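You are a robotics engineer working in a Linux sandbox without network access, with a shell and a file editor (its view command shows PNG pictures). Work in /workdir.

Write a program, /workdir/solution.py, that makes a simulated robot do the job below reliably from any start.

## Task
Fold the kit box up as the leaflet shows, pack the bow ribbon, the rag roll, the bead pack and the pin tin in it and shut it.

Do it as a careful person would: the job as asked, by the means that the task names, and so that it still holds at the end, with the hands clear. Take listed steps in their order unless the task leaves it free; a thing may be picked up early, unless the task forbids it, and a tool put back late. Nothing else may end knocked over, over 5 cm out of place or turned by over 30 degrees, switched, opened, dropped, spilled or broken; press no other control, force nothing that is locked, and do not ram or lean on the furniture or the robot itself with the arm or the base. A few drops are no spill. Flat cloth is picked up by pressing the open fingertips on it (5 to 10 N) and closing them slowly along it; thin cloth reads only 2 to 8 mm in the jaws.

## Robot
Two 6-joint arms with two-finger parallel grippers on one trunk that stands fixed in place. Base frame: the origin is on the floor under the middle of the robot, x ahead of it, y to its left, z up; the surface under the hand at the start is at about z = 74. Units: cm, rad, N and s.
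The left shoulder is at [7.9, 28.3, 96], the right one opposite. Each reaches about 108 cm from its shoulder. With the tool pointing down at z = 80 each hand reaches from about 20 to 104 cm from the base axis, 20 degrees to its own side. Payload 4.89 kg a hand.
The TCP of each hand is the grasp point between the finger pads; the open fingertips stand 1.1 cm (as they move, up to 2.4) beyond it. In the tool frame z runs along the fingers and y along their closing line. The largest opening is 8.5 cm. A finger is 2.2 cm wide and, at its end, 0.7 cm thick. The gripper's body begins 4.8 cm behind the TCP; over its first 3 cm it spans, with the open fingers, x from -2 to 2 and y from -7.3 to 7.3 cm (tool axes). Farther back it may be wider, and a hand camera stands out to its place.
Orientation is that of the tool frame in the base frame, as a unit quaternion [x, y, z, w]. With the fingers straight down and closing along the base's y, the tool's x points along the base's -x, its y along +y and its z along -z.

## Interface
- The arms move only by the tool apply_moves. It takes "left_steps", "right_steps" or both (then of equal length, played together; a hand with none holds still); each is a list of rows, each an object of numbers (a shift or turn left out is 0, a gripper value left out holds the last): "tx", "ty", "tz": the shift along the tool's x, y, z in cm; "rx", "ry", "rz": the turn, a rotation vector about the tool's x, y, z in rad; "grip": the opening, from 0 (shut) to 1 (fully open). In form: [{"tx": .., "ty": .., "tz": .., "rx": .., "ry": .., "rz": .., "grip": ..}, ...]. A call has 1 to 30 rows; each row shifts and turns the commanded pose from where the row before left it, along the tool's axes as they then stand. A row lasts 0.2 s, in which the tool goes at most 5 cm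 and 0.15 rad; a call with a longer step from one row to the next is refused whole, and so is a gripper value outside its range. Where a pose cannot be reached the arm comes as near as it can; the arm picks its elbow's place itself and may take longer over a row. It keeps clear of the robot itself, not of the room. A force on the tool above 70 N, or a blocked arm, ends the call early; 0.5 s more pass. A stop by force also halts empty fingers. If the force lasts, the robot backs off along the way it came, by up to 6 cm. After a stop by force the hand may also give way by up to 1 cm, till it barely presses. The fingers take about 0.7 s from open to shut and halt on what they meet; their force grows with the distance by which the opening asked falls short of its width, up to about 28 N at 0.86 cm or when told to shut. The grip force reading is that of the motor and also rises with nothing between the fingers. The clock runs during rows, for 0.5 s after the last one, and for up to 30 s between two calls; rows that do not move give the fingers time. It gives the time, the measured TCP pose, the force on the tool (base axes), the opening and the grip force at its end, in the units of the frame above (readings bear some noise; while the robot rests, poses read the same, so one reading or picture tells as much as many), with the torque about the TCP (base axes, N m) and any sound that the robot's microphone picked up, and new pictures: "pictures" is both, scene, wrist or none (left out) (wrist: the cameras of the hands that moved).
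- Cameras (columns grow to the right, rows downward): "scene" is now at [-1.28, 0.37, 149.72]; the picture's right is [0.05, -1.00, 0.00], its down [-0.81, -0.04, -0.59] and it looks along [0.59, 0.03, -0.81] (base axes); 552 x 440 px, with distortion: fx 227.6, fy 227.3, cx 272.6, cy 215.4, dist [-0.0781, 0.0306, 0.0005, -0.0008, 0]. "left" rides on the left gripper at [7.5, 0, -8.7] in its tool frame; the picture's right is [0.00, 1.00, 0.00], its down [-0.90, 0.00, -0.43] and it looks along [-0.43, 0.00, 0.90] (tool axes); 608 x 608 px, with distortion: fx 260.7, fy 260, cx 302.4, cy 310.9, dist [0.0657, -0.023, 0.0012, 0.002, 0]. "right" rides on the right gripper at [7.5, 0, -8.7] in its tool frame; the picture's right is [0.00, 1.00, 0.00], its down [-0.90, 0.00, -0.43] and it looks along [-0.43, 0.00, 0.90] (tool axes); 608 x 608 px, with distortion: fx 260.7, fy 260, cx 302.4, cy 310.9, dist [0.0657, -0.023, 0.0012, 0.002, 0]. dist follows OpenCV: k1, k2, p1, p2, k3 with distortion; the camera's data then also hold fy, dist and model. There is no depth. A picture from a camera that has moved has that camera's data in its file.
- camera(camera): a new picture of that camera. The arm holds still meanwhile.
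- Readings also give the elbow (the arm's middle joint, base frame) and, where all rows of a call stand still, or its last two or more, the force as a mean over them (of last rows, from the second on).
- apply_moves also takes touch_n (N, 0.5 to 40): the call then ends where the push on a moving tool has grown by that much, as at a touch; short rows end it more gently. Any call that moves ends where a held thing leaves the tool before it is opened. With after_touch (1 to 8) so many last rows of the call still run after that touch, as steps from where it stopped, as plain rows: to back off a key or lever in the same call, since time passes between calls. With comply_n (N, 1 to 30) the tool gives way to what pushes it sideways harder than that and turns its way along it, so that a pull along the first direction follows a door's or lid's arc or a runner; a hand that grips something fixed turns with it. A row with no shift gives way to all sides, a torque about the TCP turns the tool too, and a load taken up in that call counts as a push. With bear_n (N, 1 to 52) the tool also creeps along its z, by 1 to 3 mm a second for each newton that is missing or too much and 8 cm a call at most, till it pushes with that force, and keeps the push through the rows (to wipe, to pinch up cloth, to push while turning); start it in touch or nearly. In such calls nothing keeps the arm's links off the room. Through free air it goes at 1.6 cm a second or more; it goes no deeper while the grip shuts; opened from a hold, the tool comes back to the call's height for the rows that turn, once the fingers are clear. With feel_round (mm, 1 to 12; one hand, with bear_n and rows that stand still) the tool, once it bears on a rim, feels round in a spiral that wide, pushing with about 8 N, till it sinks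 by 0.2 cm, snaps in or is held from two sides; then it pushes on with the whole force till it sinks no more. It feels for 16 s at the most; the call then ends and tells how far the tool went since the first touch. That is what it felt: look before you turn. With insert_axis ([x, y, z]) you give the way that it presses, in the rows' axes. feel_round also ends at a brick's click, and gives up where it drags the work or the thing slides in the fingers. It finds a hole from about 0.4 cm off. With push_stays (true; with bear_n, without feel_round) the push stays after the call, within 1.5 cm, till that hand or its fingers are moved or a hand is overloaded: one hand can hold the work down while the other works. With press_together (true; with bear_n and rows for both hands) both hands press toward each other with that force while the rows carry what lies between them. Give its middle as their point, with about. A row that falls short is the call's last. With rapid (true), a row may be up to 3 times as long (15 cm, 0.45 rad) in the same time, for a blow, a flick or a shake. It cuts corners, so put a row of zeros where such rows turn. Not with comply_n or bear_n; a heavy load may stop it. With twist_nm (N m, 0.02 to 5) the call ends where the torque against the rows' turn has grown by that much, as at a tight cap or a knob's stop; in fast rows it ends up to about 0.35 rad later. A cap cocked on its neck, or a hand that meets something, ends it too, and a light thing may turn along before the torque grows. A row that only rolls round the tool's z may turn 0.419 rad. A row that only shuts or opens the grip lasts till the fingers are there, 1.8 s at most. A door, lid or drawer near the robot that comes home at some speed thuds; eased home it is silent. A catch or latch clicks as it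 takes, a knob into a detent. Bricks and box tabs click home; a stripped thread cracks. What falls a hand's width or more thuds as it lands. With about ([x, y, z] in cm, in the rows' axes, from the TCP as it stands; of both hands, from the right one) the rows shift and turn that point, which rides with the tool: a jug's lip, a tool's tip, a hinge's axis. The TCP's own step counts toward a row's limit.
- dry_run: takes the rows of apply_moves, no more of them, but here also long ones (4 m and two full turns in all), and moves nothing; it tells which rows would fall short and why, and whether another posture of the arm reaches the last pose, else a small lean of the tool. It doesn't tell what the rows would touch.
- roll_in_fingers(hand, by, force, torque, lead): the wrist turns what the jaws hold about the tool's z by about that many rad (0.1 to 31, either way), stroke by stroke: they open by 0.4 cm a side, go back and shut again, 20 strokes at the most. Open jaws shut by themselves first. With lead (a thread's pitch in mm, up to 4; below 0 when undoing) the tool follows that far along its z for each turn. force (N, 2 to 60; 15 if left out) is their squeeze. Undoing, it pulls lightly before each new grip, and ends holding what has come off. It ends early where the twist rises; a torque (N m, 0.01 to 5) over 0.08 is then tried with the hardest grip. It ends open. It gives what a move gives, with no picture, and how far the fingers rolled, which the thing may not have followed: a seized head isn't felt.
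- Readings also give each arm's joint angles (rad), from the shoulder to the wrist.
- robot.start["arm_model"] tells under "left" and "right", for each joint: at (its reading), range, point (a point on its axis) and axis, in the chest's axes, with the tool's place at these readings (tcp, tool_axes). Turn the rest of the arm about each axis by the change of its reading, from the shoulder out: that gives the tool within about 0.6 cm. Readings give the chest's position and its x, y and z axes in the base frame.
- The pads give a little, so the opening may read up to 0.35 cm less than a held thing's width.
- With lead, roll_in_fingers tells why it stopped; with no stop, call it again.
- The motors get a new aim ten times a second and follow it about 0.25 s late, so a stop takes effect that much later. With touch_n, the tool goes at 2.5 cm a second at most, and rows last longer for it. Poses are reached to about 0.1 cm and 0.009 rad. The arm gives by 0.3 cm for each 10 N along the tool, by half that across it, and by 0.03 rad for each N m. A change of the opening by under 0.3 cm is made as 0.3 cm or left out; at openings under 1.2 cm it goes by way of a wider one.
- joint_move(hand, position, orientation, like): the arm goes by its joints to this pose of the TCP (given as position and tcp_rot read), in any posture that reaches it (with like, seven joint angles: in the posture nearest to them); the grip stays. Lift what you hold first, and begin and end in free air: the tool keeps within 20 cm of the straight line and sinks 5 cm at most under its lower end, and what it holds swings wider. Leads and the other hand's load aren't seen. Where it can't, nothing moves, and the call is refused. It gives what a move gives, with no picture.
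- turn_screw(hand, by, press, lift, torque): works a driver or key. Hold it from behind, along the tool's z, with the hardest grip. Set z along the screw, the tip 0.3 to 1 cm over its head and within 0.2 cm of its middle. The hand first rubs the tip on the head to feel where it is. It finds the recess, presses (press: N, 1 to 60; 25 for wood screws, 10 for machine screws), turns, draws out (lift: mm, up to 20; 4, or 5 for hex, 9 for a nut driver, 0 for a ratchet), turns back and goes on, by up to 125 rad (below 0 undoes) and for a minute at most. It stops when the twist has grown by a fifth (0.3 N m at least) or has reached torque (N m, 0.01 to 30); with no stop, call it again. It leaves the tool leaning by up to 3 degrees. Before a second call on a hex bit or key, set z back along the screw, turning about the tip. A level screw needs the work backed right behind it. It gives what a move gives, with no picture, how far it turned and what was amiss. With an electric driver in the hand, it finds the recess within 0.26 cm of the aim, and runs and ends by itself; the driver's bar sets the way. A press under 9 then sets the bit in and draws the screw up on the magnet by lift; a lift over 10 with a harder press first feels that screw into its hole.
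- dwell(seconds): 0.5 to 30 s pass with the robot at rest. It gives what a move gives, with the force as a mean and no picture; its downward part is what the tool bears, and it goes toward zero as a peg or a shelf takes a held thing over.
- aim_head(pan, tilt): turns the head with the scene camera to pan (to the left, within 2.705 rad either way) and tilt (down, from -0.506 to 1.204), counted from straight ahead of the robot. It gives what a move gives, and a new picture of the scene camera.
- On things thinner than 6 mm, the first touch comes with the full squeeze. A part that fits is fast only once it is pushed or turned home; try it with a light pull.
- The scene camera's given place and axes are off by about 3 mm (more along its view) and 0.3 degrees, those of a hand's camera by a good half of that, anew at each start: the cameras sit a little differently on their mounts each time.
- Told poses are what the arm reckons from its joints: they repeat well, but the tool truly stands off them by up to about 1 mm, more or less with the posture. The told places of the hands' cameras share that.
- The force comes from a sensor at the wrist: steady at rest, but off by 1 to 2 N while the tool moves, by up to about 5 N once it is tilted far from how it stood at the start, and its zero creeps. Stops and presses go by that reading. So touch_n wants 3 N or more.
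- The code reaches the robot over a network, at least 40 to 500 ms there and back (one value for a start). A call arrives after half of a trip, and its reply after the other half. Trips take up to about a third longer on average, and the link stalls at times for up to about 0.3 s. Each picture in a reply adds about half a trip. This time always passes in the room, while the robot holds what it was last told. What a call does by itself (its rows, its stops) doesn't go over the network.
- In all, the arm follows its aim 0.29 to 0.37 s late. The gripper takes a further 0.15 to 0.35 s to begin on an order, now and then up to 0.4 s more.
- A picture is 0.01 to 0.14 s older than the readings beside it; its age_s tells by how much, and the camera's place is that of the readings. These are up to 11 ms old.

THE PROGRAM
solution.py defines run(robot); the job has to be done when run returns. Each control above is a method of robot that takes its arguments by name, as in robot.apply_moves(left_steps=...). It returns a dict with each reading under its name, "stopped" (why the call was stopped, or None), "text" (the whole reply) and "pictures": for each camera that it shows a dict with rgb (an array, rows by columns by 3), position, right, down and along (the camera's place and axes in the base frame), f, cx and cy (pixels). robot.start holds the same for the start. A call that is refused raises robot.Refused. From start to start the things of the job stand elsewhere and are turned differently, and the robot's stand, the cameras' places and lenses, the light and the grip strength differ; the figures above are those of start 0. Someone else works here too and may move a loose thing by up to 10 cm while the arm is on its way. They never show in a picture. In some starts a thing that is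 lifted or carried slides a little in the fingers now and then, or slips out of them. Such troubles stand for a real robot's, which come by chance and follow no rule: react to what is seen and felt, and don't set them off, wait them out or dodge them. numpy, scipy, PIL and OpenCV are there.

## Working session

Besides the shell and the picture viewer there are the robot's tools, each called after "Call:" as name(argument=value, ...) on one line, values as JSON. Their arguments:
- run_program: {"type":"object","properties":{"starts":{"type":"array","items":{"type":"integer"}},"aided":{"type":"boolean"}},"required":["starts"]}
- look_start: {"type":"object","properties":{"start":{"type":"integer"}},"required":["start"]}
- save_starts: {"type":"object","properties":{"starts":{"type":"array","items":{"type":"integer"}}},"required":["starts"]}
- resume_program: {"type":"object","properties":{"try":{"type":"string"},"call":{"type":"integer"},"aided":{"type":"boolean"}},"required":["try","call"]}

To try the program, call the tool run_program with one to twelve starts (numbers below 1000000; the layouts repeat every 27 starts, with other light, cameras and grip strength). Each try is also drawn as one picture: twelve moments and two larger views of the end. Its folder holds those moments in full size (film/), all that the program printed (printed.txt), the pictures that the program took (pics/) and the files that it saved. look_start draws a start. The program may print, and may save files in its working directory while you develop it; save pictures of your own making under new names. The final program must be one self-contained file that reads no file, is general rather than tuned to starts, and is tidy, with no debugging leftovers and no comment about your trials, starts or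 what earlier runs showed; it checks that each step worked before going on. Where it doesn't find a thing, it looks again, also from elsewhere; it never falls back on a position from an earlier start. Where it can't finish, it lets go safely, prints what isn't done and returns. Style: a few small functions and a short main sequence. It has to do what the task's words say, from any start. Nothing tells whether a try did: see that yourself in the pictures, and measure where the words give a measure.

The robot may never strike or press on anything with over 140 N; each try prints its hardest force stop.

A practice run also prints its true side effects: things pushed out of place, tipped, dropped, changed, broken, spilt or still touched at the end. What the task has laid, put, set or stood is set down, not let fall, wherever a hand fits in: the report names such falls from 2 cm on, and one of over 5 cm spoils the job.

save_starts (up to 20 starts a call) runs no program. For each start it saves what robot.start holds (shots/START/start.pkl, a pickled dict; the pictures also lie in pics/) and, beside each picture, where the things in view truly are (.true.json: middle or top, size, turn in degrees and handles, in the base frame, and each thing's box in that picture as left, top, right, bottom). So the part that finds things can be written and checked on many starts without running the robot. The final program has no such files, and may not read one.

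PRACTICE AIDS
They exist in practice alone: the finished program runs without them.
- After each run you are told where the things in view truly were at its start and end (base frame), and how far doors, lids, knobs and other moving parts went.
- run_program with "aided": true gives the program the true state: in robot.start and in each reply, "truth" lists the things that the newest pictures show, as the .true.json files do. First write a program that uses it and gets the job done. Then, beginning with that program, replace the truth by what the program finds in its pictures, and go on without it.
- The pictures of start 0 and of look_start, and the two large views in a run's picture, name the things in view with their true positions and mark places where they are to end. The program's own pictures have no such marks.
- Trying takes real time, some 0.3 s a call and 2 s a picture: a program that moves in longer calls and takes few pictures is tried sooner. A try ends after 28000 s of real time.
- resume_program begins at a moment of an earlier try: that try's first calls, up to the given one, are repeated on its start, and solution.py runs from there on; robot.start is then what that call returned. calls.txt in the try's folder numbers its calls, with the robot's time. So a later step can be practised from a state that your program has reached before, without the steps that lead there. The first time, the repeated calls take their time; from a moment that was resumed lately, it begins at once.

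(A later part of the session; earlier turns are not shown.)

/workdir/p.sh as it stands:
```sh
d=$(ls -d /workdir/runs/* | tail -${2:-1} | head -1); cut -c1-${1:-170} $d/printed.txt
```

```bash
cd /workdir && ls && cat src/a_geom.py && cat src/b_rig.py
```

```text
devutil.py
exp.py
exp_ear.py
exp_tip.py
lib.py
m1.png
m2.png
mk.sh
old_c_fold.py
p.sh
parts.py
pics
runs
shots
show_truth.py
solution.py
src
start0
t1.py
t2.py
t3.py
t4.py
"""Fold the kit box, pack the four goods and shut the lid.

One hand pins the card to the table while the other sweeps a panel past its
place, so that it springs back to the wanted angle.  Units: cm, degrees, N.
"""
import itertools

import cv2
import numpy as np
from scipy import ndimage, sparse
from scipy.optimize import least_squares
from scipy.sparse.csgraph import dijkstra
from scipy.spatial import cKDTree
from scipy.spatial.distance import cdist
from scipy.spatial.transform import Rotation

X, Y, Z = np.eye(3)
TABLE = 74.0
SIDE = {'left': 1, 'right': -1}
OTHER = {'left': 'right', 'right': 'left'}


class Failed(Exception):
    """A step cannot be done."""


# ---------------------------------------------------------------- geometry

def sin(a):
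    return np.sin(np.radians(a))


def cos(a):
    return np.cos(np.radians(a))


def unit(v):
    return v / np.linalg.norm(v, axis=-1, keepdims=True)


def rot(axis, angle):
    x, y, z = axis
    k = np.array([[0, -z, y], [z, 0, -x], [-y, x, 0]])
    return np.eye(3) + sin(angle) * k + (1 - cos(angle)) * k @ k


def heading(angle):
    return cos(angle) * X + sin(angle) * Y


def upright(x):
    """Tool axes with the fingers down and the camera toward x."""
    return np.column_stack([x, np.cross(-Z, x), -Z])


def tip_length(gap):
    """How far the fingertips stand beyond the TCP."""
    return 0.96 * np.sqrt(5.715 ** 2 - (gap / 2 - 0.49) ** 2) - 3.042


def tip_corners(R, gap=0.0):
    half = gap / 2 + 0.5
    return np.array([[1.1, half, 0], [1.1, -half, 0], [-1.1, half, 0], [-1.1, -half, 0]]) @ R.T


def raised(pose, by):
    """A pose is (point between the fingertips, tool axes, opening)."""
    return pose[0] + by * Z, pose[1], pose[2]


def stack(poses):
    return tuple(np.array(part, float) for part in zip(*poses))


# ---------------------------------------------------------------- arm model

def shoulder(hand):
    return np.array([6.0, 42.0 * SIDE[hand], 96.0])


def wrist_axes(hand, tip, z, gap):
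    """Wrist centre, normal of the arm's plane and axis of the fifth joint."""
    w = tip - (24.2 + tip_length(gap))[:, None] * z
    v = w - shoulder(hand)
    a = np.arctan2(v[:, 1], v[:, 0]) + np.arcsin(np.clip(13.4 * SIDE[hand] / np.hypot(v[:, 0], v[:, 1]), -1, 1))
    n = np.column_stack([-np.sin(a), np.cos(a), 0 * a])
    return w, n, unit(np.cross(z, n))


def wrist_roll(hand, tip, R, gap):
    e = wrist_axes(hand, tip, R[:, :, 2], gap)[2]
    return np.arctan2((e * R[:, :, 1]).sum(1), -(e * R[:, :, 0]).sum(1))


# Spheres of the hand: x, y, z in the tool's axes, radius, and how y follows the opening.
FINGER = [(0, 0.3, 1.3, 0.8, 0.5), (0, 0.5, -0.3, 1.0, 0.5), (0, 1.3, -2.6, 1.5, 0.47),
          (0, 3.2, -4.6, 1.6, 0.33), (0, 5.0, -6.5, 1.6, 0.14), (0, 2.2, -9.0, 2.5, 0.25)]
HAND = np.array([(x, s * y, z, r, s * k) for x, y, z, r, k in FINGER for s in (1, -1)]
                + [(0, 0, -6.8, 2.4, 0), (8.5, 0, -10.2, 2.2, 0), (5.3, 0, -11.7, 1.4, 0), (-3.8, 0, -10.4, 2.4, 0)]
                + [(0, 0, z, 4.1, 0) for z in (-13, -16.5, -20, -24, -28)])
TIPS = 4
RADII = np.r_[HAND[:, 3], [4.3] * 6, [4.6] * 8, [6.2] * 9]


def arm_spheres(hand, poses):
    """Sphere centres from the fingertips to the shoulder, and the room left in the joints."""
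    tip, R, gap = stack(poses)
    z, side, home = R[:, :, 2], SIDE[hand], shoulder(hand)
    local = np.repeat(HAND[None, :, :3], len(tip), 0)
    local[:, :, 1] += gap[:, None] * HAND[:, 4]
    local[:, :, 2] -= np.where(HAND[:, 2] > -5, 2.4, tip_length(gap)[:, None])
    w, n, e = wrist_axes(hand, tip, z, gap)
    inward = -side * n
    wrist = w - 10 * e - 12.7 * inward
    v = wrist - 0.7 * inward - home
    far = np.linalg.norm(v, axis=1)
    along = np.clip((far ** 2 + 42.5 ** 2 - 39.2 ** 2) / (2 * far), -42.5, 42.5)
    elbow = home + unit(v) * along[:, None] + np.cross(unit(v), n) * np.sqrt(42.5 ** 2 - along ** 2)[:, None]
    links = [w - 6 * e, w - 11.5 * e] + [wrist + k * inward for k in (8.5, 4, 0, -2)]
    links += [wrist + (elbow - wrist) * t for t in np.linspace(0.12, 0.88, 8)]
    links += [elbow, elbow + 7 * inward] + [elbow + (home - elbow) * t + 13.8 * inward for t in np.linspace(0, 1, 6)]
    links.append(home + 0 * w)
    centres = np.concatenate([tip[:, None] + local @ R.transpose(0, 2, 1), np.stack(links, 1)], 1)
    roll = np.abs(wrist_roll(hand, tip, R, gap))
    return centres, np.min([81.0 - far, far - 17, 20 * (2.98 - roll)], 0)


def apart(a, b, ra=RADII, rb=RADII):
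    """Least distance between two sets of spheres, each for several poses."""
    gaps = cdist(a.reshape(-1, 3), b.reshape(-1, 3)) - np.tile(ra, len(a))[:, None] - np.tile(rb, len(b))
    return gaps.min()


def blend(hand, a, b):
    """Poses from a to b on a straight line, rolling the wrist the way that its joint allows."""
    tip, R, gap = stack([a, b])
    roll = wrist_roll(hand, tip, R, gap)
    turn = abs(roll[1] - roll[0]) + np.linalg.norm(R[1, :, 2] - R[0, :, 2])
    t = np.linspace(0, 1, 2 + int(max(np.linalg.norm(tip[1] - tip[0]) / 3.3, turn / 0.1)))
    tips = tip[0] + np.outer(t, tip[1] - tip[0])
    z = unit(R[0, :, 2] + np.outer(t, R[1, :, 2] - R[0, :, 2]))
    gaps = np.full(len(t), gap[1])
    back = -wrist_axes(hand, tips, z, gaps)[2]
    f = (roll[0] + t * (roll[1] - roll[0]))[:, None]
    x = np.cos(f) * back + np.sin(f) * np.cross(z, back)
    return list(zip(tips, np.stack([x, np.cross(z, x), z], 2), gaps))[1:-1] + [b]


# ---------------------------------------------------------------- the box

def box_panels():
    """name: (parent, point on the crease, way from the crease, outline), all on the flat blank."""
    def strip(half, y0, y1):
        return [(-half, y0), (-half, y1), (half, y1), (half, y0)]
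    panels = {'base': (None, (0, 0), Y, strip(10.15, -9.16, 9.16)),
              'front': ('base', (0, -9.16), -Y, strip(10, -9.16, -14.46)),
              'top': ('front', (0, -14.46), -Y, strip(10, -14.46, -15.14)),
              'inner': ('top', (0, -15.14), -Y, strip(9.85, -15.14, -20.35)),
              'back': ('base', (0, 9.16), Y, strip(10, 9.16, 14.45)),
              'lid': ('back', (0, 14.45), Y, strip(9.7, 14.45, 31.75)),
              'flap': ('lid', (0, 31.75), Y, [(-9.3, 31.75), (-8.2, 36.25), (8.2, 36.25), (9.3, 31.75)])}
    wing = [(9.7, 15), (12.3, 17), (13.7, 19), (14.2, 20.5), (14.2, 29.3), (9.7, 31)]
    ear = [(10.4, 8.82), (10.4, 14.7), (14.4, 14.7), (15.4, 12.7), (15.4, 8.82)]
    for name, s in (('left', -1), ('right', 1)):
        panels[name + ' side'] = ('base', (10.15 * s, 0), s * X, [(x * s, y) for x, y in (
            (10.15, -8.82), (15.5, -8.82), (15.5, 8.82), (10.15, 8.82))])
        panels[name + ' wing'] = ('lid', (9.7 * s, 24.5), s * X, [(x * s, y) for x, y in wing])
        for end, t in (('front', -1), ('back', 1)):
            panels[f'{name} {end} ear'] = (name + ' side', (12.9 * s, 8.82 * t), t * Y, [(x * s, y * t) for x, y in ear])
    return {name: (parent, np.r_[crease, 0.15], way, np.c_[outline, np.full(len(outline), 0.15)])
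            for name, (parent, crease, way, outline) in panels.items()}


PANELS = box_panels()


def folded(name, angles):
    """Turn and shift that take a panel from the flat blank to its place in the box frame."""
    parent, crease, way, _ = PANELS[name]
    if parent is None:
        return np.eye(3), np.zeros(3)
    R, t = folded(parent, angles)
    turn = rot(np.cross(way, Z), angles[name])
    return R @ turn, R @ (crease - turn @ crease) + t


def on_panel(name, angles, points):
    R, t = folded(name, angles)
    return points @ R.T + t


def trace(outline, step):
    """Points along an open polyline."""
    return np.concatenate([np.linspace(a, b, 2 + int(np.linalg.norm(b - a) / step))
                           for a, b in zip(outline, outline[1:])])


def card_cloud(angles, skip=()):
    """Points on the panels that stand off the table."""
    points = [np.full((1, 3), -99.0)]
    for name, (_, _, _, outline) in PANELS.items():
        if name not in skip:
            middle = outline.mean(0)
            rings = [middle + k * (trace(np.r_[outline, outline[:1]], 0.7) - middle) for k in (1, 0.66, 0.33)]
            points.append(on_panel(name, angles, np.concatenate(rings)))
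    points = np.concatenate(points)
    return points[np.abs(points[:, 2]) > 0.8]


# ---------------------------------------------------------------- the robot and what it knows

class Cell:
    """The robot with its commanded poses, the box's state and the things to keep clear of."""

    def __init__(self, robot):
        self.robot, self.reply = robot, robot.start
        self.aim = {hand: self.measured(hand) for hand in SIDE}
        self.origin, self.yaw = np.array([0, 0, TABLE]), 0.0
        self.angles = dict.fromkeys(PANELS, 0.0)
        self.fixtures = np.zeros((1, 3))

    def measured(self, hand):
        R = Rotation.from_quat(self.reply[hand + '_tcp_rot']).as_matrix()
        gap = float(np.clip(self.reply[hand + '_finger_gap'], 0, 8.5))
        return self.reply[hand + '_position'] + tip_length(gap) * R[:, 2], R, gap

    def force(self, hand):
        return np.array(self.reply[hand + '_wrist_force'], float)

    def place(self, points):
        """Box frame to base frame."""
        return points @ rot(Z, self.yaw).T + self.origin

    def world(self, poses):
        B = rot(Z, self.yaw)
        return [(B @ tip + self.origin, B @ R, gap) for tip, R, gap in poses]

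    def rows(self, hand, poses, step):
        rows = []
        for (tip0, R0, gap0), (tip1, R1, gap1) in zip([self.aim[hand]] + poses, poses):
            shift = tip1 - tip_length(gap1) * R1[:, 2] - tip0 + tip_length(gap0) * R0[:, 2]
            turn = Rotation.from_matrix(R0.T @ R1).as_rotvec()
            n = 1 + int(max(np.linalg.norm(shift) / step, np.linalg.norm(turn) / 0.145))
            for i in range(n):
                axes = R0 @ Rotation.from_rotvec(turn * i / n).as_matrix()
                values = np.r_[axes.T @ shift / n, turn / n, gap1 / 8.5]
                rows.append(dict(zip(('tx', 'ty', 'tz', 'rx', 'ry', 'rz', 'grip'), map(float, values))))
        return rows

    def move(self, hand, poses, step=4.5, **options):
        """Go through poses of the base frame; tells whether the last one was reached."""
        rows = self.rows(hand, poses, step)
        for i in range(0, len(rows), 30):
            self.reply = self.robot.apply_moves(**{hand + '_steps': rows[i:i + 30]}, **options)
            done = not self.reply['stopped'] and 'out of reach' not in self.reply['text']
            if not done:
                break
        note(self, hand, done, options)
        if done and 'bear_n' not in options:
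            self.aim[hand] = poses[-1]
        else:
            tip, R, gap = self.measured(hand)
            self.aim[hand] = tip + (tip_length(poses[-1][2]) - tip_length(gap)) * R[:, 2], R, poses[-1][2]
        return done

    def work(self, hand, poses, step=4.5, **options):
        """Go through poses of the box frame, all the way."""
        if not self.move(hand, self.world(poses), step, **options):
            raise Failed(f'the {hand} arm was stopped: {self.reply["stopped"] or "out of reach"}')

    def obstacles(self, skip=()):
        return cKDTree(np.r_[self.fixtures, self.place(card_cloud(self.angles, skip))])

    def room(self, hand, poses, obstacles):
        """Spheres of the arm at these poses, and for each pose the least margin to things and joint ends."""
        centres, joints = arm_spheres(hand, poses)
        things = obstacles.query(centres[:, :35], distance_upper_bound=12)[0] - RADII[:35]
        things[:, :TIPS] += 1.0
        table = centres[:, TIPS:, 2] - RADII[TIPS:] - TABLE
        own = np.linalg.norm(centres[:, :23, None] - centres[:, None, 38:], axis=3) - RADII[:23, None] - RADII[38:]
        return centres, np.min([joints, things.min(1), table.min(1), own.min((1, 2)) - 1], 0)

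    def travel(self, hand, goal):
        """Go to a pose of the base frame through free air, round the other arm if need be."""
        start, obstacles = self.aim[hand], self.obstacles()
        other = arm_spheres(OTHER[hand], [self.aim[OTHER[hand]]])[0]

        def clearance(path):
            centres, room = self.room(hand, path, obstacles)
            return min(room.min(), apart(centres, other) - 1)
        wanted = min(1.5, clearance([start]), clearance([goal])) - 0.2
        middle, best = (start[0] + goal[0]) / 2, (-np.inf, None)
        back = unit((shoulder(hand) - middle) * [1, 1, 0])
        detours = [[]] + [[(middle + up * Z + near * back + aside * SIDE[hand] * np.cross(back, Z), R, goal[2])]
                          for aside in (0, 12, 24, -12) for near in (0, 12, -12, 24) for up in (0, 8, 16)
                          for R in (goal[1], start[1])]
        for via in detours:
            stops = [start] + via + [goal]
            path = [pose for a, b in zip(stops, stops[1:]) for pose in blend(hand, a, b)]
            best = max(best, (clearance(path), path), key=lambda item: item[0])
            if best[0] >= wanted:
                break
        if best[0] < min(wanted, 0) - 0.5:
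            raise Failed(f'no free way for the {hand} arm')
        if not self.move(hand, best[1]):
            raise Failed(f'the {hand} arm was stopped on its way')

    def park(self, hand):
        """Swing an arm aside, clear of the box and of the other arm."""
        way = (self.origin - shoulder(hand)) * [1, 1, 0]
        way = rot(Z, 42 * SIDE[hand]) @ unit(way)
        tip = shoulder(hand) + 48 * way + 8 * Z
        self.travel(hand, (tip, upright(-way), self.aim[hand][2]))

    def plan(self, jobs, pins=None, skip=(), fits=lambda job, pin: True):
        """Choose a hand, its path and the other hand's pin with the most room all round.

        jobs and pins are lists of (cost, poses in the box frame, ...).
        """
        def ranked(hand, options, obstacles):
            paths = [self.world(option[1]) for option in options]
            centres, room = self.room(hand, sum(paths, []), obstacles)
            cuts = np.cumsum([len(path) for path in paths])[:-1]
            rated = [(min(r.min(), 2.5) - option[0], r.min(), c[:, :35], option)
                     for option, c, r in zip(options, np.split(centres, cuts), np.split(room, cuts))]
            return sorted(rated, key=lambda item: -item[0])
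        best, soft, hard = (-np.inf,), self.obstacles(skip), self.obstacles()
        for hand in SIDE:
            holds = ranked(OTHER[hand], pins, hard)[:150] if pins else []
            for score, room, centres, job in ranked(hand, jobs, soft)[:80]:
                if not pins and score > best[0]:
                    best = score, room, hand, job, None
                for pin_score, pin_room, pin_centres, pin in holds:
                    least = min(room, pin_room, 2.5)
                    if least - job[0] - pin[0] > best[0] and fits(job, pin):
                        least = min(least, apart(centres, pin_centres, RADII[:35], RADII[:35]) - 0.5)
                        best = max(best, (least - job[0] - pin[0], least, hand, job, pin), key=lambda item: item[0])
        print('   plan', best[2], 'room %.1f' % best[1])
        if best[1] < -0.3:
            raise Failed('no way to place the hands')
        return best[2:]
```

```bash
cd /workdir && cat src/c_fold.py src/dev.py exp.py exp_ear.py exp_tip.py; ls runs/041*/ runs/041*/pics
```

```text
# ---------------------------------------------------------------- folding

def pin_options(spots, gaps=(8.0,)):
    """Open fingertips on the card, leaning about their closing line with the camera on top."""
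    options = []
    for (x, y), way, lean, gap in itertools.product(spots, range(0, 360, 30), (10, 25, 38), gaps):
        R = rot(np.cross(Z, heading(way)), lean) @ upright(-heading(way))
        pose = np.array([x, y, 0.3 + 1.1 * sin(lean)]) - 1.1 * cos(lean) * heading(way), R, gap
        options.append((lean / 100 + (8 - gap) / 10, [pose, raised(pose, 7)], np.array([x, y, 0]), way, lean))
    return options


def press(cell, hand, pose, force=40):
    """Pin the card; the push stays while the other hand works."""
    cell.travel(hand, cell.world([raised(pose, 7)])[0])
    cell.work(hand, [raised(pose, 1.5), raised(pose, 0.05)], step=2)
    down = [float(v) for v in pose[1].T @ -Z]
    cell.move(hand, [cell.aim[hand]] * 8, bear_n=force, push_stays=True, insert_axis=down)


def release(cell, hand, by=7):
    goal = raised(cell.aim[hand], by)
    if not cell.move(hand, [raised(cell.aim[hand], 1.5), goal], step=2):
        cell.move(hand, [goal], step=2)


def astride(crease, u, R0, inner, tilt, gap):
    """Jaws across a crease, tilted inward, with the inner fingertip at (out, up) of it."""
    R = rot(np.cross(u, Z), tilt) @ R0
    out, up = np.array(inner) + gap / 2 * np.array([cos(tilt), sin(tilt)])
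    return crease * [1, 1, 0] + out * u + up * Z + 1.1 * np.sign(np.round(R0[2, 0], 3)) * R[:, 0], R, gap


def stroke(site, length, start, push=1.1, squeeze=0.6):
    """One finger pins the card, the other sticks to a low panel's edge and lifts it as the hand tilts."""
    inset, height = 7.9 - length * cos(start), max(length * sin(start), 0.2)
    poses = [astride(*site, (-inset, 0.3), -2, 8.5)]
    for tilt in np.r_[-2, -2, np.arange(-2, 20, 1.5)]:
        tip = np.array([-inset, 0.3 + 0.7 * sin(max(tilt, 0))])
        foot = tip + height * np.array([-sin(tilt), cos(tilt)]) - [0, 0.15]
        along = foot @ [cos(tilt), sin(tilt)]
        gap = np.sqrt(along ** 2 + length ** 2 - foot @ foot) - along
        poses.append(astride(*site, tip + [squeeze / 2 + push * sin(tilt), -push], tilt, gap - squeeze))
    return poses


def scoop(site, length, start, over):
    """Pinch a panel between its edge and its inner face, so that it stands up in the jaws, and tilt it over."""
    height = min(length * sin(start) - 0.3, 2.4)

    def at(angle, gap):
        width = (0.3 + height * cos(angle)) / sin(angle)
        middle = length * cos(angle) + 0.15 * sin(angle) - width / 2
        return astride(*site, (middle - gap / 2, length * sin(angle) - height - SINK), 0, gap)
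    angles = np.arange(start, 90.1, 0.5)
    widths = (0.3 + height * cos(angles)) / sin(angles)
    gaps = np.arange(widths[0] - LEAD, 1.2, -0.33)
    poses = [at(start, widths[0] + 1.2)] + [at(start, gaps[0] if len(gaps) else 0.0)] * 3
    angle = start
    for gap in gaps[1:]:
        poses.append(at(angle, gap))
        angle = np.interp(-gap - LEAD, -widths, angles)
        poses += [at(angle, gap)]
    poses += [at(a, 0.0) for a in np.r_[angle, np.linspace(angle, 90, 10)]]
    radius = length - height - SINK / 2
    return poses, [astride(*site, (-radius * sin(t), 0.15 + radius * cos(t)), t, 0.0) for t in np.linspace(0, over - 90, 12)]


def topple(site, length, start, over):
    """Shut fingertips press on a standing panel's edge and lead it down inward."""
    return [astride(*site, (length * cos(a), 0.15 + length * sin(a) + 0.15 * abs(cos(a)) - np.interp(a, [90, 130], [0.35, 0.15])), 0, 0.0)
            for a in np.r_[start, np.linspace(start, over, 20)]]


def fold_up(cell, name, length, over, places):
    """Lift a wall, wing or flap and bend it over, till it stands by itself."""
    _, middle, u, _ = PANELS[name]
    across = np.cross(Z, u)
    family = [n for n in PANELS if name in (n, PANELS[n][0])]
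    jobs = []
    for t, camera, lean in itertools.product(places, (1, -1), (-24, -12, 0, 12, 24)):
        site = middle + t * across, u, rot(u, lean) @ upright(camera * across)
        path = stroke(site, length, 0, 0, 0)
        jobs.append((abs(lean) / 15 + abs(t) / 10, [raised(path[0], 7), path[0], path[-1], scoop(site, length, 20, TILT)[1][-1]], site))
    hand, (_, path, site), _ = cell.plan(jobs, skip=family)
    cell.park(OTHER[hand])
    cell.travel(hand, cell.world(path[:1])[0])
    for _ in range(9):
        start = max(cell.angles[name], 0)
        if length * sin(start) < EDGE:
            first, *poses = stroke(site, length, start)
            cell.work(hand, [raised(first, 3), raised(first, 0.5), raised(first, -1.1)], step=2)
            cell.move(hand, cell.world(poses))
            report(cell, hand, 'stroke', name)
            cell.move(hand, cell.world([raised(poses[-1], 1.1)[:2] + (8.5,)] * 3 + [raised(first, 6)]))
        elif start < 74:
            (first, *poses), tilts = scoop(site, length, start, TILT)
            cell.work(hand, [raised(first, 5), raised(first, 1.0), first], step=2)
            cell.move(hand, cell.world(poses))
            report(cell, hand, 'scooped f %.1f' % cell.reply[hand + '_finger_force'], name)
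            cell.move(hand, cell.world(tilts))
            report(cell, hand, 'tilted', name)
            cell.move(hand, cell.world(tilts[::-2] + [tilts[0]] + [tilts[0][:2] + (4.0,)] * 3 + [raised(tilts[0], 5)[:2] + (4.0,)]))
        elif over < 150:
            return
        else:
            poses = topple(site, length, start, over)
            cell.work(hand, [raised(poses[0], 3)] * 4 + [raised(poses[0], 0.8)], step=2)
            cell.move(hand, cell.world(poses))
            report(cell, hand, 'toppled', name)
            cell.move(hand, cell.world([raised(p, 0.5) for p in poses[:4:-2]] + [raised(poses[0], 6)]))
            report(cell, hand, '     rest', name)
            true_state(cell)
            return
        report(cell, hand, '     rest', name)
        true_state(cell)
    raise Failed(f'the {name} does not stand')


# ---------------------------------------------------------------- DEV
np.set_printoptions(precision=2, suppress=True, linewidth=200)
TRUE = {}
TNAME = {'front': 'front wall', 'top': 'wall top', 'inner': 'inner wall', 'back': 'back wall', 'flap': 'lid flap', 'left wing': 'left lid wing', 'right wing': 'right lid wing'}
def absorb(reply):
    tr = reply.get('truth') or []
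    if isinstance(tr, dict): tr = tr.get('things', [])
    new = {t['name']: t for t in tr}; TRUE.update(new)
    if reply.get('pictures'): NEW.clear(); NEW.update(new)
    return new
def note(cell, hand, done, options):
    absorb(cell.reply)
    extra = [l for l in cell.reply['text'].split('\n') if not l.startswith(('time', 'left_', 'right_', 'chest', 'head', 'left joints', 'right joints')) and 'changed by as much' not in l]
    if extra and ('bear_n' not in options or not done): print('   !', hand, ' | '.join(extra)[:300])
def report(cell, hand, tag, *names):
    new = absorb(cell.robot.camera(camera=hand)); B = rot(Z, cell.yaw)
    if any('kit box ' + TNAME.get(n, n) not in new for n in names): new.update(absorb(cell.robot.camera(camera=OTHER[hand])))
    print(f"[{cell.reply['time']:.0f}] {tag}:", ' '.join(f"{n}={new['kit box ' + TNAME.get(n, n)]['now']}" for n in dict.fromkeys(names) if 'kit box ' + TNAME.get(n, n) in new),
          'err', (cell.measured(hand)[0] - cell.aim[hand][0]) @ B, 'F', cell.force(hand) @ B, 'gap', cell.reply[hand + '_finger_gap'], cell.origin[:2], '%.1f' % cell.yaw)
def true_state(cell):
    for hand in ('scene', 'left', 'right'):
        absorb(cell.robot.camera(camera=hand)) if hand == 'scene' and not NEW else None
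    for n in PANELS:
        t = TRUE.get('kit box ' + TNAME.get(n, n))
        if t: cell.angles[n] = t['now']
    P, Q = [], []
    for n, (parent, crease, way, _) in PANELS.items():
        t = NEW.get('kit box ' + TNAME.get(n, n) if parent else 'kit box')
        if t and n in PIVOT: P.append(on_panel(parent or 'base', cell.angles, np.array([*PIVOT[n], 0.15]))[:2]); Q.append(t.get('pivot', t['centre'])[:2])
    P, Q = np.array(P), np.array(Q)
    if len(P) < 3: print('   few truths', len(P)); return
    p, q = P - P.mean(0), Q - Q.mean(0)
    cell.yaw = np.degrees(np.arctan2((p[:, 0] * q[:, 1] - p[:, 1] * q[:, 0]).sum(), (p * q).sum()))
    cell.origin = np.r_[Q.mean(0) - rot(Z, cell.yaw)[:2, :2] @ P.mean(0), TABLE]
NEW = {}
PIVOT = {'base': (0, 0), 'front': (0, -9.16), 'top': (0, -14.46), 'inner': (0, -15.14), 'back': (0, 9.16), 'lid': (0, 14.45), 'flap': (0, 31.75), 'left side': (-10.15, 0), 'right side': (10.15, 0), 'left wing': (-9.7, 23.1), 'right wing': (9.7, 23.1),
 'left front ear': (-12.88, -8.82), 'right front ear': (12.88, -8.82), 'left back ear': (-12.88, 8.82), 'right back ear': (12.88, 8.82)}
def true_fixtures(cell, leaflet):
    pts = [np.array([[16, y, z] for y in range(-58, 59, 2) for z in (72, 76, 80)], float)]
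    for n in ('goods board', 'bow ribbon', 'rag roll', 'bead pack', 'pin tin'):
        if n in TRUE:
            t = TRUE[n]; s = t['size']
            pts.append(np.array([[a, b, s[2] / 2] for a in np.linspace(-s[0] / 2, s[0] / 2, 12) for b in np.linspace(-s[1] / 2, s[1] / 2, 30)]) @ rot(Z, t['yaw']).T + t['centre'])
    x, y, yaw = leaflet
    pts.append(np.array([[a, s * 9.65 * (1 - z / 26.5), z] for a in np.linspace(-21, 21, 22) for z in np.linspace(0, 26.5, 15) for s in (1, -1)]) @ rot(Z, yaw).T + [x, y, TABLE])
    cell.fixtures = np.concatenate(pts)
F3 = ('front', 'top', 'inner')
def true_state2(cell):
    import copy
    c = copy.copy(cell); c.angles = dict(cell.angles); true_state(c); print('      slid', ((c.origin - cell.origin) @ rot(Z, cell.yaw))[:2], '%.1f' % (c.yaw - cell.yaw))

def finger_on(state, camera):
    """state: three crease angles, distance along the inner wall, lean, gap, finger (-1 outer, 1 inner), lift."""
    f, t, i, along, lean, gap, finger, lift = state
    R, shift = folded('inner', {'front': f, 'top': t, 'inner': i})
    point = R @ np.array([0, -15.14 - along, -lift]) + shift
    turn = rot(X, -lean)
    return point - finger * gap / 2 * turn @ Y, turn @ upright(camera * X), gap

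def through(keys, camera, n):
    keys = np.array(keys, float)
    return [finger_on(s, camera) for a, b in zip(keys, keys[1:]) for s in np.linspace(a, b, n + 1)[1:]]

def roll_in(cell, hand, camera):
    f, t, i = [cell.angles[n] for n in F3]; psi = f + t + i
    def go(tag, keys, n):
        cell.move(hand, cell.world(through(keys, camera, n))); report(cell, hand, tag, *F3, 'left front ear', 'left side'); true_state2(cell)
    first = finger_on((f, t, i, 9, psi - 90, 3, 0, -0.15), camera)
    cell.travel(hand, cell.world([first])[0])
    cell.work(hand, [finger_on((f, t, i, 3.3, psi - 90, 3, 0, -0.15), camera)] + [finger_on((f, t, i, 3.3, psi - 90, 0, 0, -0.15), camera)] * 5, step=2)
    k = [(f, t, i, 3.3, psi - 90, 0, 0, -0.15), (85, 13, 14, 3.3, 22, 0, 0, -0.15), (85, 13, 60, 3.3, 68, 0, 0, -0.15)]
    go('up', k[:2], 12); go('over', k[1:], 10)
    k = [(85, 13, 60, 3.3, 68, 0.3, -1, 0), (85, 13, 62, 3.3, 66, 3.0, -1, 0), (85, 13, 80, 3.3, 20, 3, -1, 0), (85, 13, 84, 3.3, -12, 3, -1, 0.1),
         (85, 13, 84, 3.3, -12, 0, -1, 0.1), (85, 13, 84, 3.3, 12, 0, 1, 0.1), (85, 13, 84, 3.3, 12, 5, 1, 0.1),
         (89, 14, 110, 3.3, 0, 4.2, 1, 0), (90, 14, 135, 3.3, 0, 2.6, 1, 0), (90, 40, 125, 3.3, 0, 1.6, 1, 0), (90, 90, 90, 3.3, 0, 1.0, 1, 0)]
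    for a, b, tag, n in zip(k, k[1:], 'open swing upright shut rock spread down1 down2 down3 down4'.split(), (8, 10, 8, 10, 5, 16, 10, 10, 8, 6)):
        go(tag, [a, b], n)
    end = finger_on(k[-1], camera)
    cell.move(hand, cell.world([end[:2] + (0.0,)] * 5)); report(cell, hand, 'pinch', *F3, 'left front ear', 'left side')
    op = end[:2] + (3.5,)
    cell.move(hand, cell.world([op] * 4 + [raised(op, 9)])); report(cell, hand, '  rest', *F3, 'left front ear', 'right front ear', 'left side', 'right side')

def run(robot):
    cell = Cell(robot); absorb(robot.start); absorb(robot.camera(camera='scene')); cell.angles.update({'flap':94,'left wing':91,'right wing':91,'left front ear':80,'right front ear':79}); true_state(cell); true_fixtures(cell, (103.5, 10.9, -40))
    roll_in(cell, 'right', 1)
def turned(pose, point, axis, angle):
    R = rot(axis, angle)
    return point + R @ (pose[0] - point), R @ pose[1], pose[2]

def ear_grip(name, angles, turn, camera, gap, back=0.0):
    parent, crease, way, _ = PANELS[name]
    out = np.sign(crease[0]) * X
    R, t = folded(name, {**angles, name: turn})
    point = np.array([12.75 * out[0], crease[1], 0.15]) + 4.6 * way + back * out
    x = camera * way
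    return R @ point + t, R @ np.column_stack([x, np.cross(-out, x), -out]), gap

def fold_ear(cell, name, over, pitch):
    start = cell.angles[name]
    jobs = []
    for camera in (1, -1):
        path = [ear_grip(name, cell.angles, a, camera, 0.0) for a in np.linspace(start, over, 8)]
        jobs.append((0, [ear_grip(name, cell.angles, start, camera, 3.0, 7)] + path, camera))
    hand, (_, path, camera), _ = cell.plan(jobs, skip=[name, PANELS[name][0]])
    cell.park(OTHER[hand])
    cell.travel(hand, cell.world(path[:1])[0])
    cell.work(hand, [ear_grip(name, cell.angles, start, camera, 3.0)] + [ear_grip(name, cell.angles, start, camera, 0.0)] * 5, step=2)
    report(cell, hand, 'grip', name, PANELS[name][0]); true_state2(cell)
    corner = PANELS[name][1] * [0, 1, 0] + 10.15 * np.sign(PANELS[name][1][0]) * X
    def at(a):
        return raised(turned(ear_grip(name, cell.angles, a, camera, 0.0), corner, X, pitch * np.sign(corner[1])), 0.1 + 0.1 * pitch)
    for a0, a1 in ((start, 75), (75, over)):
        cell.work(hand, [at(a) for a in np.linspace(a0, a1, 12)])
        report(cell, hand, 'roll', name, PANELS[name][0]); true_state2(cell)
    cell.work(hand, [at(a) for a in np.linspace(over, 85, 9)] + [ear_grip(name, cell.angles, 85, camera, 3.0)] * 4 + [ear_grip(name, cell.angles, 85, camera, 3.0, 7)])
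    report(cell, hand, '   rest', name, PANELS[name][0]); true_state(cell); print('   now', cell.origin, cell.yaw)

def true_state2(cell):
    import copy
    c = copy.copy(cell); c.angles = dict(cell.angles); true_state(c); print('      at', c.origin[:2], '%.1f' % c.yaw, 'T', cell.reply['left_wrist_torque'], cell.reply['right_wrist_torque'])

def run(robot):
    cell = Cell(robot); absorb(robot.start); absorb(robot.camera(camera='scene')); cell.angles.update({'flap':94,'left wing':91,'right wing':91}); true_state(cell); true_fixtures(cell, (103.5, 10.9, -40))
    print(cell.origin, cell.yaw, cell.angles)
    for name, pitch in (('right front ear', 0), ('left front ear', 1.5), ('right back ear', 0), ('left back ear', 1.5)):
        try: fold_ear(cell, name, 150, pitch)
        except Failed as e: print(e)
LEAD, SINK, TILT, EDGE = 0.4, 0.5, 150, 1.7
def turned(pose, point, axis, angle):
    R = rot(axis, angle)
    return point + R @ (pose[0] - point), R @ pose[1], pose[2]
F3 = ('front', 'top', 'inner')
def prefold(cell, hand='left', camera=1):
    u = -Y; length = 5.55
    site = np.array([0, -14.8, 0.15]), u, upright(camera * X)
    cell.travel(hand, cell.world([raised(stroke(site, length, 0)[0], 8)])[0])
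    for _ in range(6):
        start = max(cell.angles['top'] + cell.angles['inner'], 0)
        if length * sin(start) < EDGE:
            first, *poses = stroke(site, length, start)
            cell.work(hand, [raised(first, 3), raised(first, 0.5), raised(first, -1.1)], step=2)
            cell.move(hand, cell.world(poses))
            report(cell, hand, 'stroke', *F3)
            cell.move(hand, cell.world([raised(poses[-1], 1.1)[:2] + (8.5,)] * 3 + [raised(first, 7)]))
        elif start < 55:
            (first, *poses), tilts = scoop(site, length, start, TILT)
            cell.work(hand, [raised(first, 5), raised(first, 1.0), first], step=2)
            cell.move(hand, cell.world(poses))
            report(cell, hand, 'scooped f %.1f' % cell.reply[hand + '_finger_force'], *F3)
            cell.move(hand, cell.world(tilts))
            report(cell, hand, 'tilted', *F3)
            cell.move(hand, cell.world(tilts[::-2] + [tilts[0]] + [tilts[0][:2] + (4.0,)] * 3 + [raised(tilts[0], 7)[:2] + (4.0,)]))
        else: return
        report(cell, hand, '     rest', *F3); true_state(cell)

def tip_over(cell, hand, name, camera, y=0.0, lean=45, over=99):
    _, crease, way, _ = PANELS[name]
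    R, t = folded(name, cell.angles)
    x = camera * Y
    grip = R @ (crease + 2.8 * way + y * Y) + t, R @ np.column_stack([x, np.cross(-way, x), -way]), 0.0
    normal = R @ Z
    axis = normal * np.sign(normal[0])
    grip = turned(grip, grip[0] - 1.2 * grip[1][:, 2], axis, -lean)
    op = grip[:2] + (3.0,)
    up = (op[0] + 6 * R @ way,) + op[1:]
    path = [raised(turned(grip, np.array([0, -9.16, 0.15]), X, a), 0.05) for a in np.linspace(0, over, 26)]
    print('room', cell.room(hand, cell.world(path), cKDTree(cell.fixtures))[1])
    cell.travel(hand, cell.world([up])[0])
    cell.work(hand, [op] + [grip] * 5, step=2)
    for a, b in ((0, 9), (9, 18), (18, 26)):
        cell.work(hand, path[a:b]); report(cell, hand, 'tip', *F3, name); print('    ', NEW.get('kit box'), cell.reply[hand + '_wrist_torque'])
    cell.robot.camera(camera='scene')
    cell.work(hand, path[::-1] + [grip] + [op] * 4 + [up])
    report(cell, hand, '   rest', *F3, name); absorb(cell.robot.camera(camera='scene')); true_state(cell); print(cell.origin, cell.yaw)

def run(robot):
    cell = Cell(robot); absorb(robot.start); absorb(robot.camera(camera='scene')); cell.angles.update({'flap':94,'left wing':91,'right wing':91,'left front ear':80,'right front ear':79}); true_state(cell); true_fixtures(cell, (103.5, 10.9, -40))
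    cell.park('right')
    prefold(cell)
    cell.park('left')
    tip_over(cell, 'right', 'right side', -1)
runs/041_start14/:
calls.txt
film
film.png
pics
printed.txt
solution.py

runs/041_start14/pics:
248_scene.json
248_scene.png
249_scene.json
249_scene.png
253_right.json
253_right.png
255_right.json
255_right.png
257_right.json
257_right.png
259_right.json
259_right.png
262_right.json
262_right.png
264_right.json
264_right.png
266_right.json
266_right.png
268_right.json
268_right.png
270_right.json
270_right.png
273_right.json
273_right.png
276_right.json
276_right.png
278_right.json
278_right.png
280_right.json
280_right.png
282_right.json
282_right.png
```

```bash
cd /workdir && sh p.sh 200; cat devutil.py | head -70; python -c "
import cv2,numpy as np
ims=[cv2.imread(f'runs/041_start14/pics/{n}_right.png') for n in (255,262,268,270,273,278)]
cv2.imwrite('m1.png',np.vstack([np.hstack(ims[:3]),np.hstack(ims[3:])]))"
```

```text
[508] up: front=89.5 top=10.4 inner=10.7 left front ear=91.2 left side=72.0 err [-0.01  0.01  0.13] F [-0.57  1.37 -0.1 ] gap 0.33 [ 67.71 -10.6 ] -132.3
      slid [ 0.   -0.39] 0.1
[512] over: front=94.8 top=22.0 inner=39.5 left front ear=107.2 left side=73.2 err [-0.02 -0.    0.07] F [-0.2  3.2 -0.1] gap 0.33 [ 67.71 -10.6 ] -132.3
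      slid [-0.03 -1.1 ] 0.2
[515] open: front=94.5 top=20.9 inner=39.1 left front ear=105.6 left side=73.3 err [-0.05 -0.02  0.19] F [0.23 3.46 3.9 ] gap 3.17 [ 67.71 -10.6 ] -132.3
      slid [-0.05 -0.9 ] 0.2
[519] swing: front=94.6 top=21.3 inner=48.6 left front ear=108.0 left side=74.4 err [-0.04  0.1   0.57] F [ 1.47  4.04 11.2 ] gap 3.12 [ 67.71 -10.6 ] -132.3
      slid [-0.04 -0.89] 0.3
[523] upright: front=95.0 top=21.6 inner=51.7 left front ear=109.8 left side=75.3 err [-0.08 -0.15  0.46] F [ 1.89 -1.93  8.2 ] gap 3.17 [ 67.71 -10.6 ] -132.3
      slid [-0.06 -0.88] 0.3
[526] shut: front=90.9 top=20.5 inner=59.1 left front ear=104.3 left side=75.1 err [-0.07  0.17  0.54] F [0.44 3.38 9.6 ] gap 0.0 [ 67.71 -10.6 ] -132.3
      slid [-0.04 -0.55] 0.1
   ! right stopped in row 5 (right hand): the held thing left the tool; the commanded pose is now the measured one
[529] rock: front=92.1 top=19.6 inner=59.9 left front ear=105.4 left side=75.8 err [0. 0. 0.] F [ 0.42 -0.02  2.9 ] gap 0.0 [ 67.71 -10.6 ] -132.3
      slid [-0.03 -0.56] 0.2
[535] spread: front=91.8 top=18.3 inner=67.1 left front ear=105.8 left side=77.2 err [-0.1   0.02  0.21] F [-0.58  2.72  6.9 ] gap 5.17 [ 67.71 -10.6 ] -132.3
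      slid [-0.04 -0.56] 0.2
[540] down1: front=93.2 top=16.6 inner=70.3 left front ear=106.8 left side=78.6 err [-0.13 -0.1   0.35] F [-2.41 -0.03  7.7 ] gap 4.84 [ 67.71 -10.6 ] -132.3
      slid [-0.06 -1.36] 0.1
[572] down2: front=91.7 top=16.0 inner=63.0 left front ear=96.9 left side=77.8 err [-0.15 -0.16  0.52] F [ 0.27 -1.78  9.1 ] gap 4.16 [ 67.71 -10.6 ] -132.3
      slid [-0.05 -0.87] 0.3
[614] down3: front=90.1 top=16.1 inner=69.6 left front ear=93.1 left side=78.0 err [-0.16 -0.15  0.64] F [-0.91 -1.37  9.7 ] gap 4.29 [ 67.71 -10.6 ] -132.3
      slid [-0.03 -0.8 ] 0.1
[617] down4: front=88.6 top=15.7 inner=78.3 left front ear=90.5 left side=78.5 err [-0.14  0.06  0.69] F [-0.77  1.59  9.7 ] gap 4.44 [ 67.71 -10.6 ] -132.3
      slid [-0.04 -0.8 ] 0.1
[625] pinch: front=88.1 top=16.5 inner=79.2 left front ear=89.8 left side=78.9 err [-0.15  0.03  0.57] F [-0.94  1.18  7.8 ] gap 4.49 [ 67.71 -10.6 ] -132.3
   ! right stopped in row 6 (right hand): the held thing left the tool; the commanded pose is now the measured one
[628]   rest: front=54.4 top=9.6 inner=45.8 left front ear=80.7 right front ear=78.8 left side=75.6 right side=76.0 err [0.   0.   0.03] F [-0.42  0.16 -0.9 ] gap 3.76 [ 67.71 -10.6 ] -132.3
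import json,pickle,numpy as np,cv2
from PIL import Image
def truth(s):
    T={}
    for c in ['scene','left','right']:
        for t in json.load(open(f'shots/{s}/pics/000_{c}.true.json'))['things']: T[t['name']]=t
    return T
def start(s): return pickle.load(open(f'shots/{s}/start.pkl','rb'))
def loadpic(path):
    d=json.load(open(path+'.json')); d={k:(np.array(v,float) if isinstance(v,list) else v) for k,v in d.items()}
    d['rgb']=np.array(Image.open(path+'.png').convert('RGB')); return d
def project(pic,P):
    d=np.asarray(P,float)-pic['position']; z=d@pic['along']; zz=np.where(z>0.1,z,np.nan)
    x=d@pic['right']/zz; y=d@pic['down']/zz
    k1,k2,p1,p2,k3=pic['dist']; r2=x*x+y*y; g=1+k1*r2+k2*r2*r2+k3*r2**3
    g=np.where(r2<2.6,g,np.nan)
    return np.stack([pic['f']*(x*g+2*p1*x*y+p2*(r2+2*x*x))+pic['cx'],pic['fy']*(y*g+p1*(r2+2*y*y)+2*p2*x*y)+pic['cy']],-1)
def rz(a): return np.array([[np.cos(a),-np.sin(a),0],[np.sin(a),np.cos(a),0],[0,0,1]])
def ortho(pic,c,yaw,xr,yr,ppc,z):
    xs=np.arange(xr[0],xr[1],1/ppc); ys=np.arange(yr[1],yr[0],-1/ppc)
    X,Y=np.meshgrid(xs,ys); P=np.stack([X,Y,0*X],-1)@rz(yaw).T+[c[0],c[1],z]
    uv=np.nan_to_num(project(pic,P),nan=-9).astype(np.float32)
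    return cv2.remap(pic['rgb'],uv[...,0],uv[...,1],cv2.INTER_CUBIC)
def montage(ims,cols,path,scale=1):
    ims=[Image.fromarray(m) if isinstance(m,np.ndarray) else (Image.open(m) if isinstance(m,str) else m) for m in ims]
    w=max(m.size[0] for m in ims);h=max(m.size[1] for m in ims)
    W=Image.new('RGB',(w*cols,h*((len(ims)+cols-1)//cols)))
    for i,m in enumerate(ims): W.paste(m,((i%cols)*w,(i//cols)*h))
    if scale!=1: W=W.resize((int(W.size[0]*scale),int(W.size[1]*scale)),Image.LANCZOS)
    W.save(path)
```

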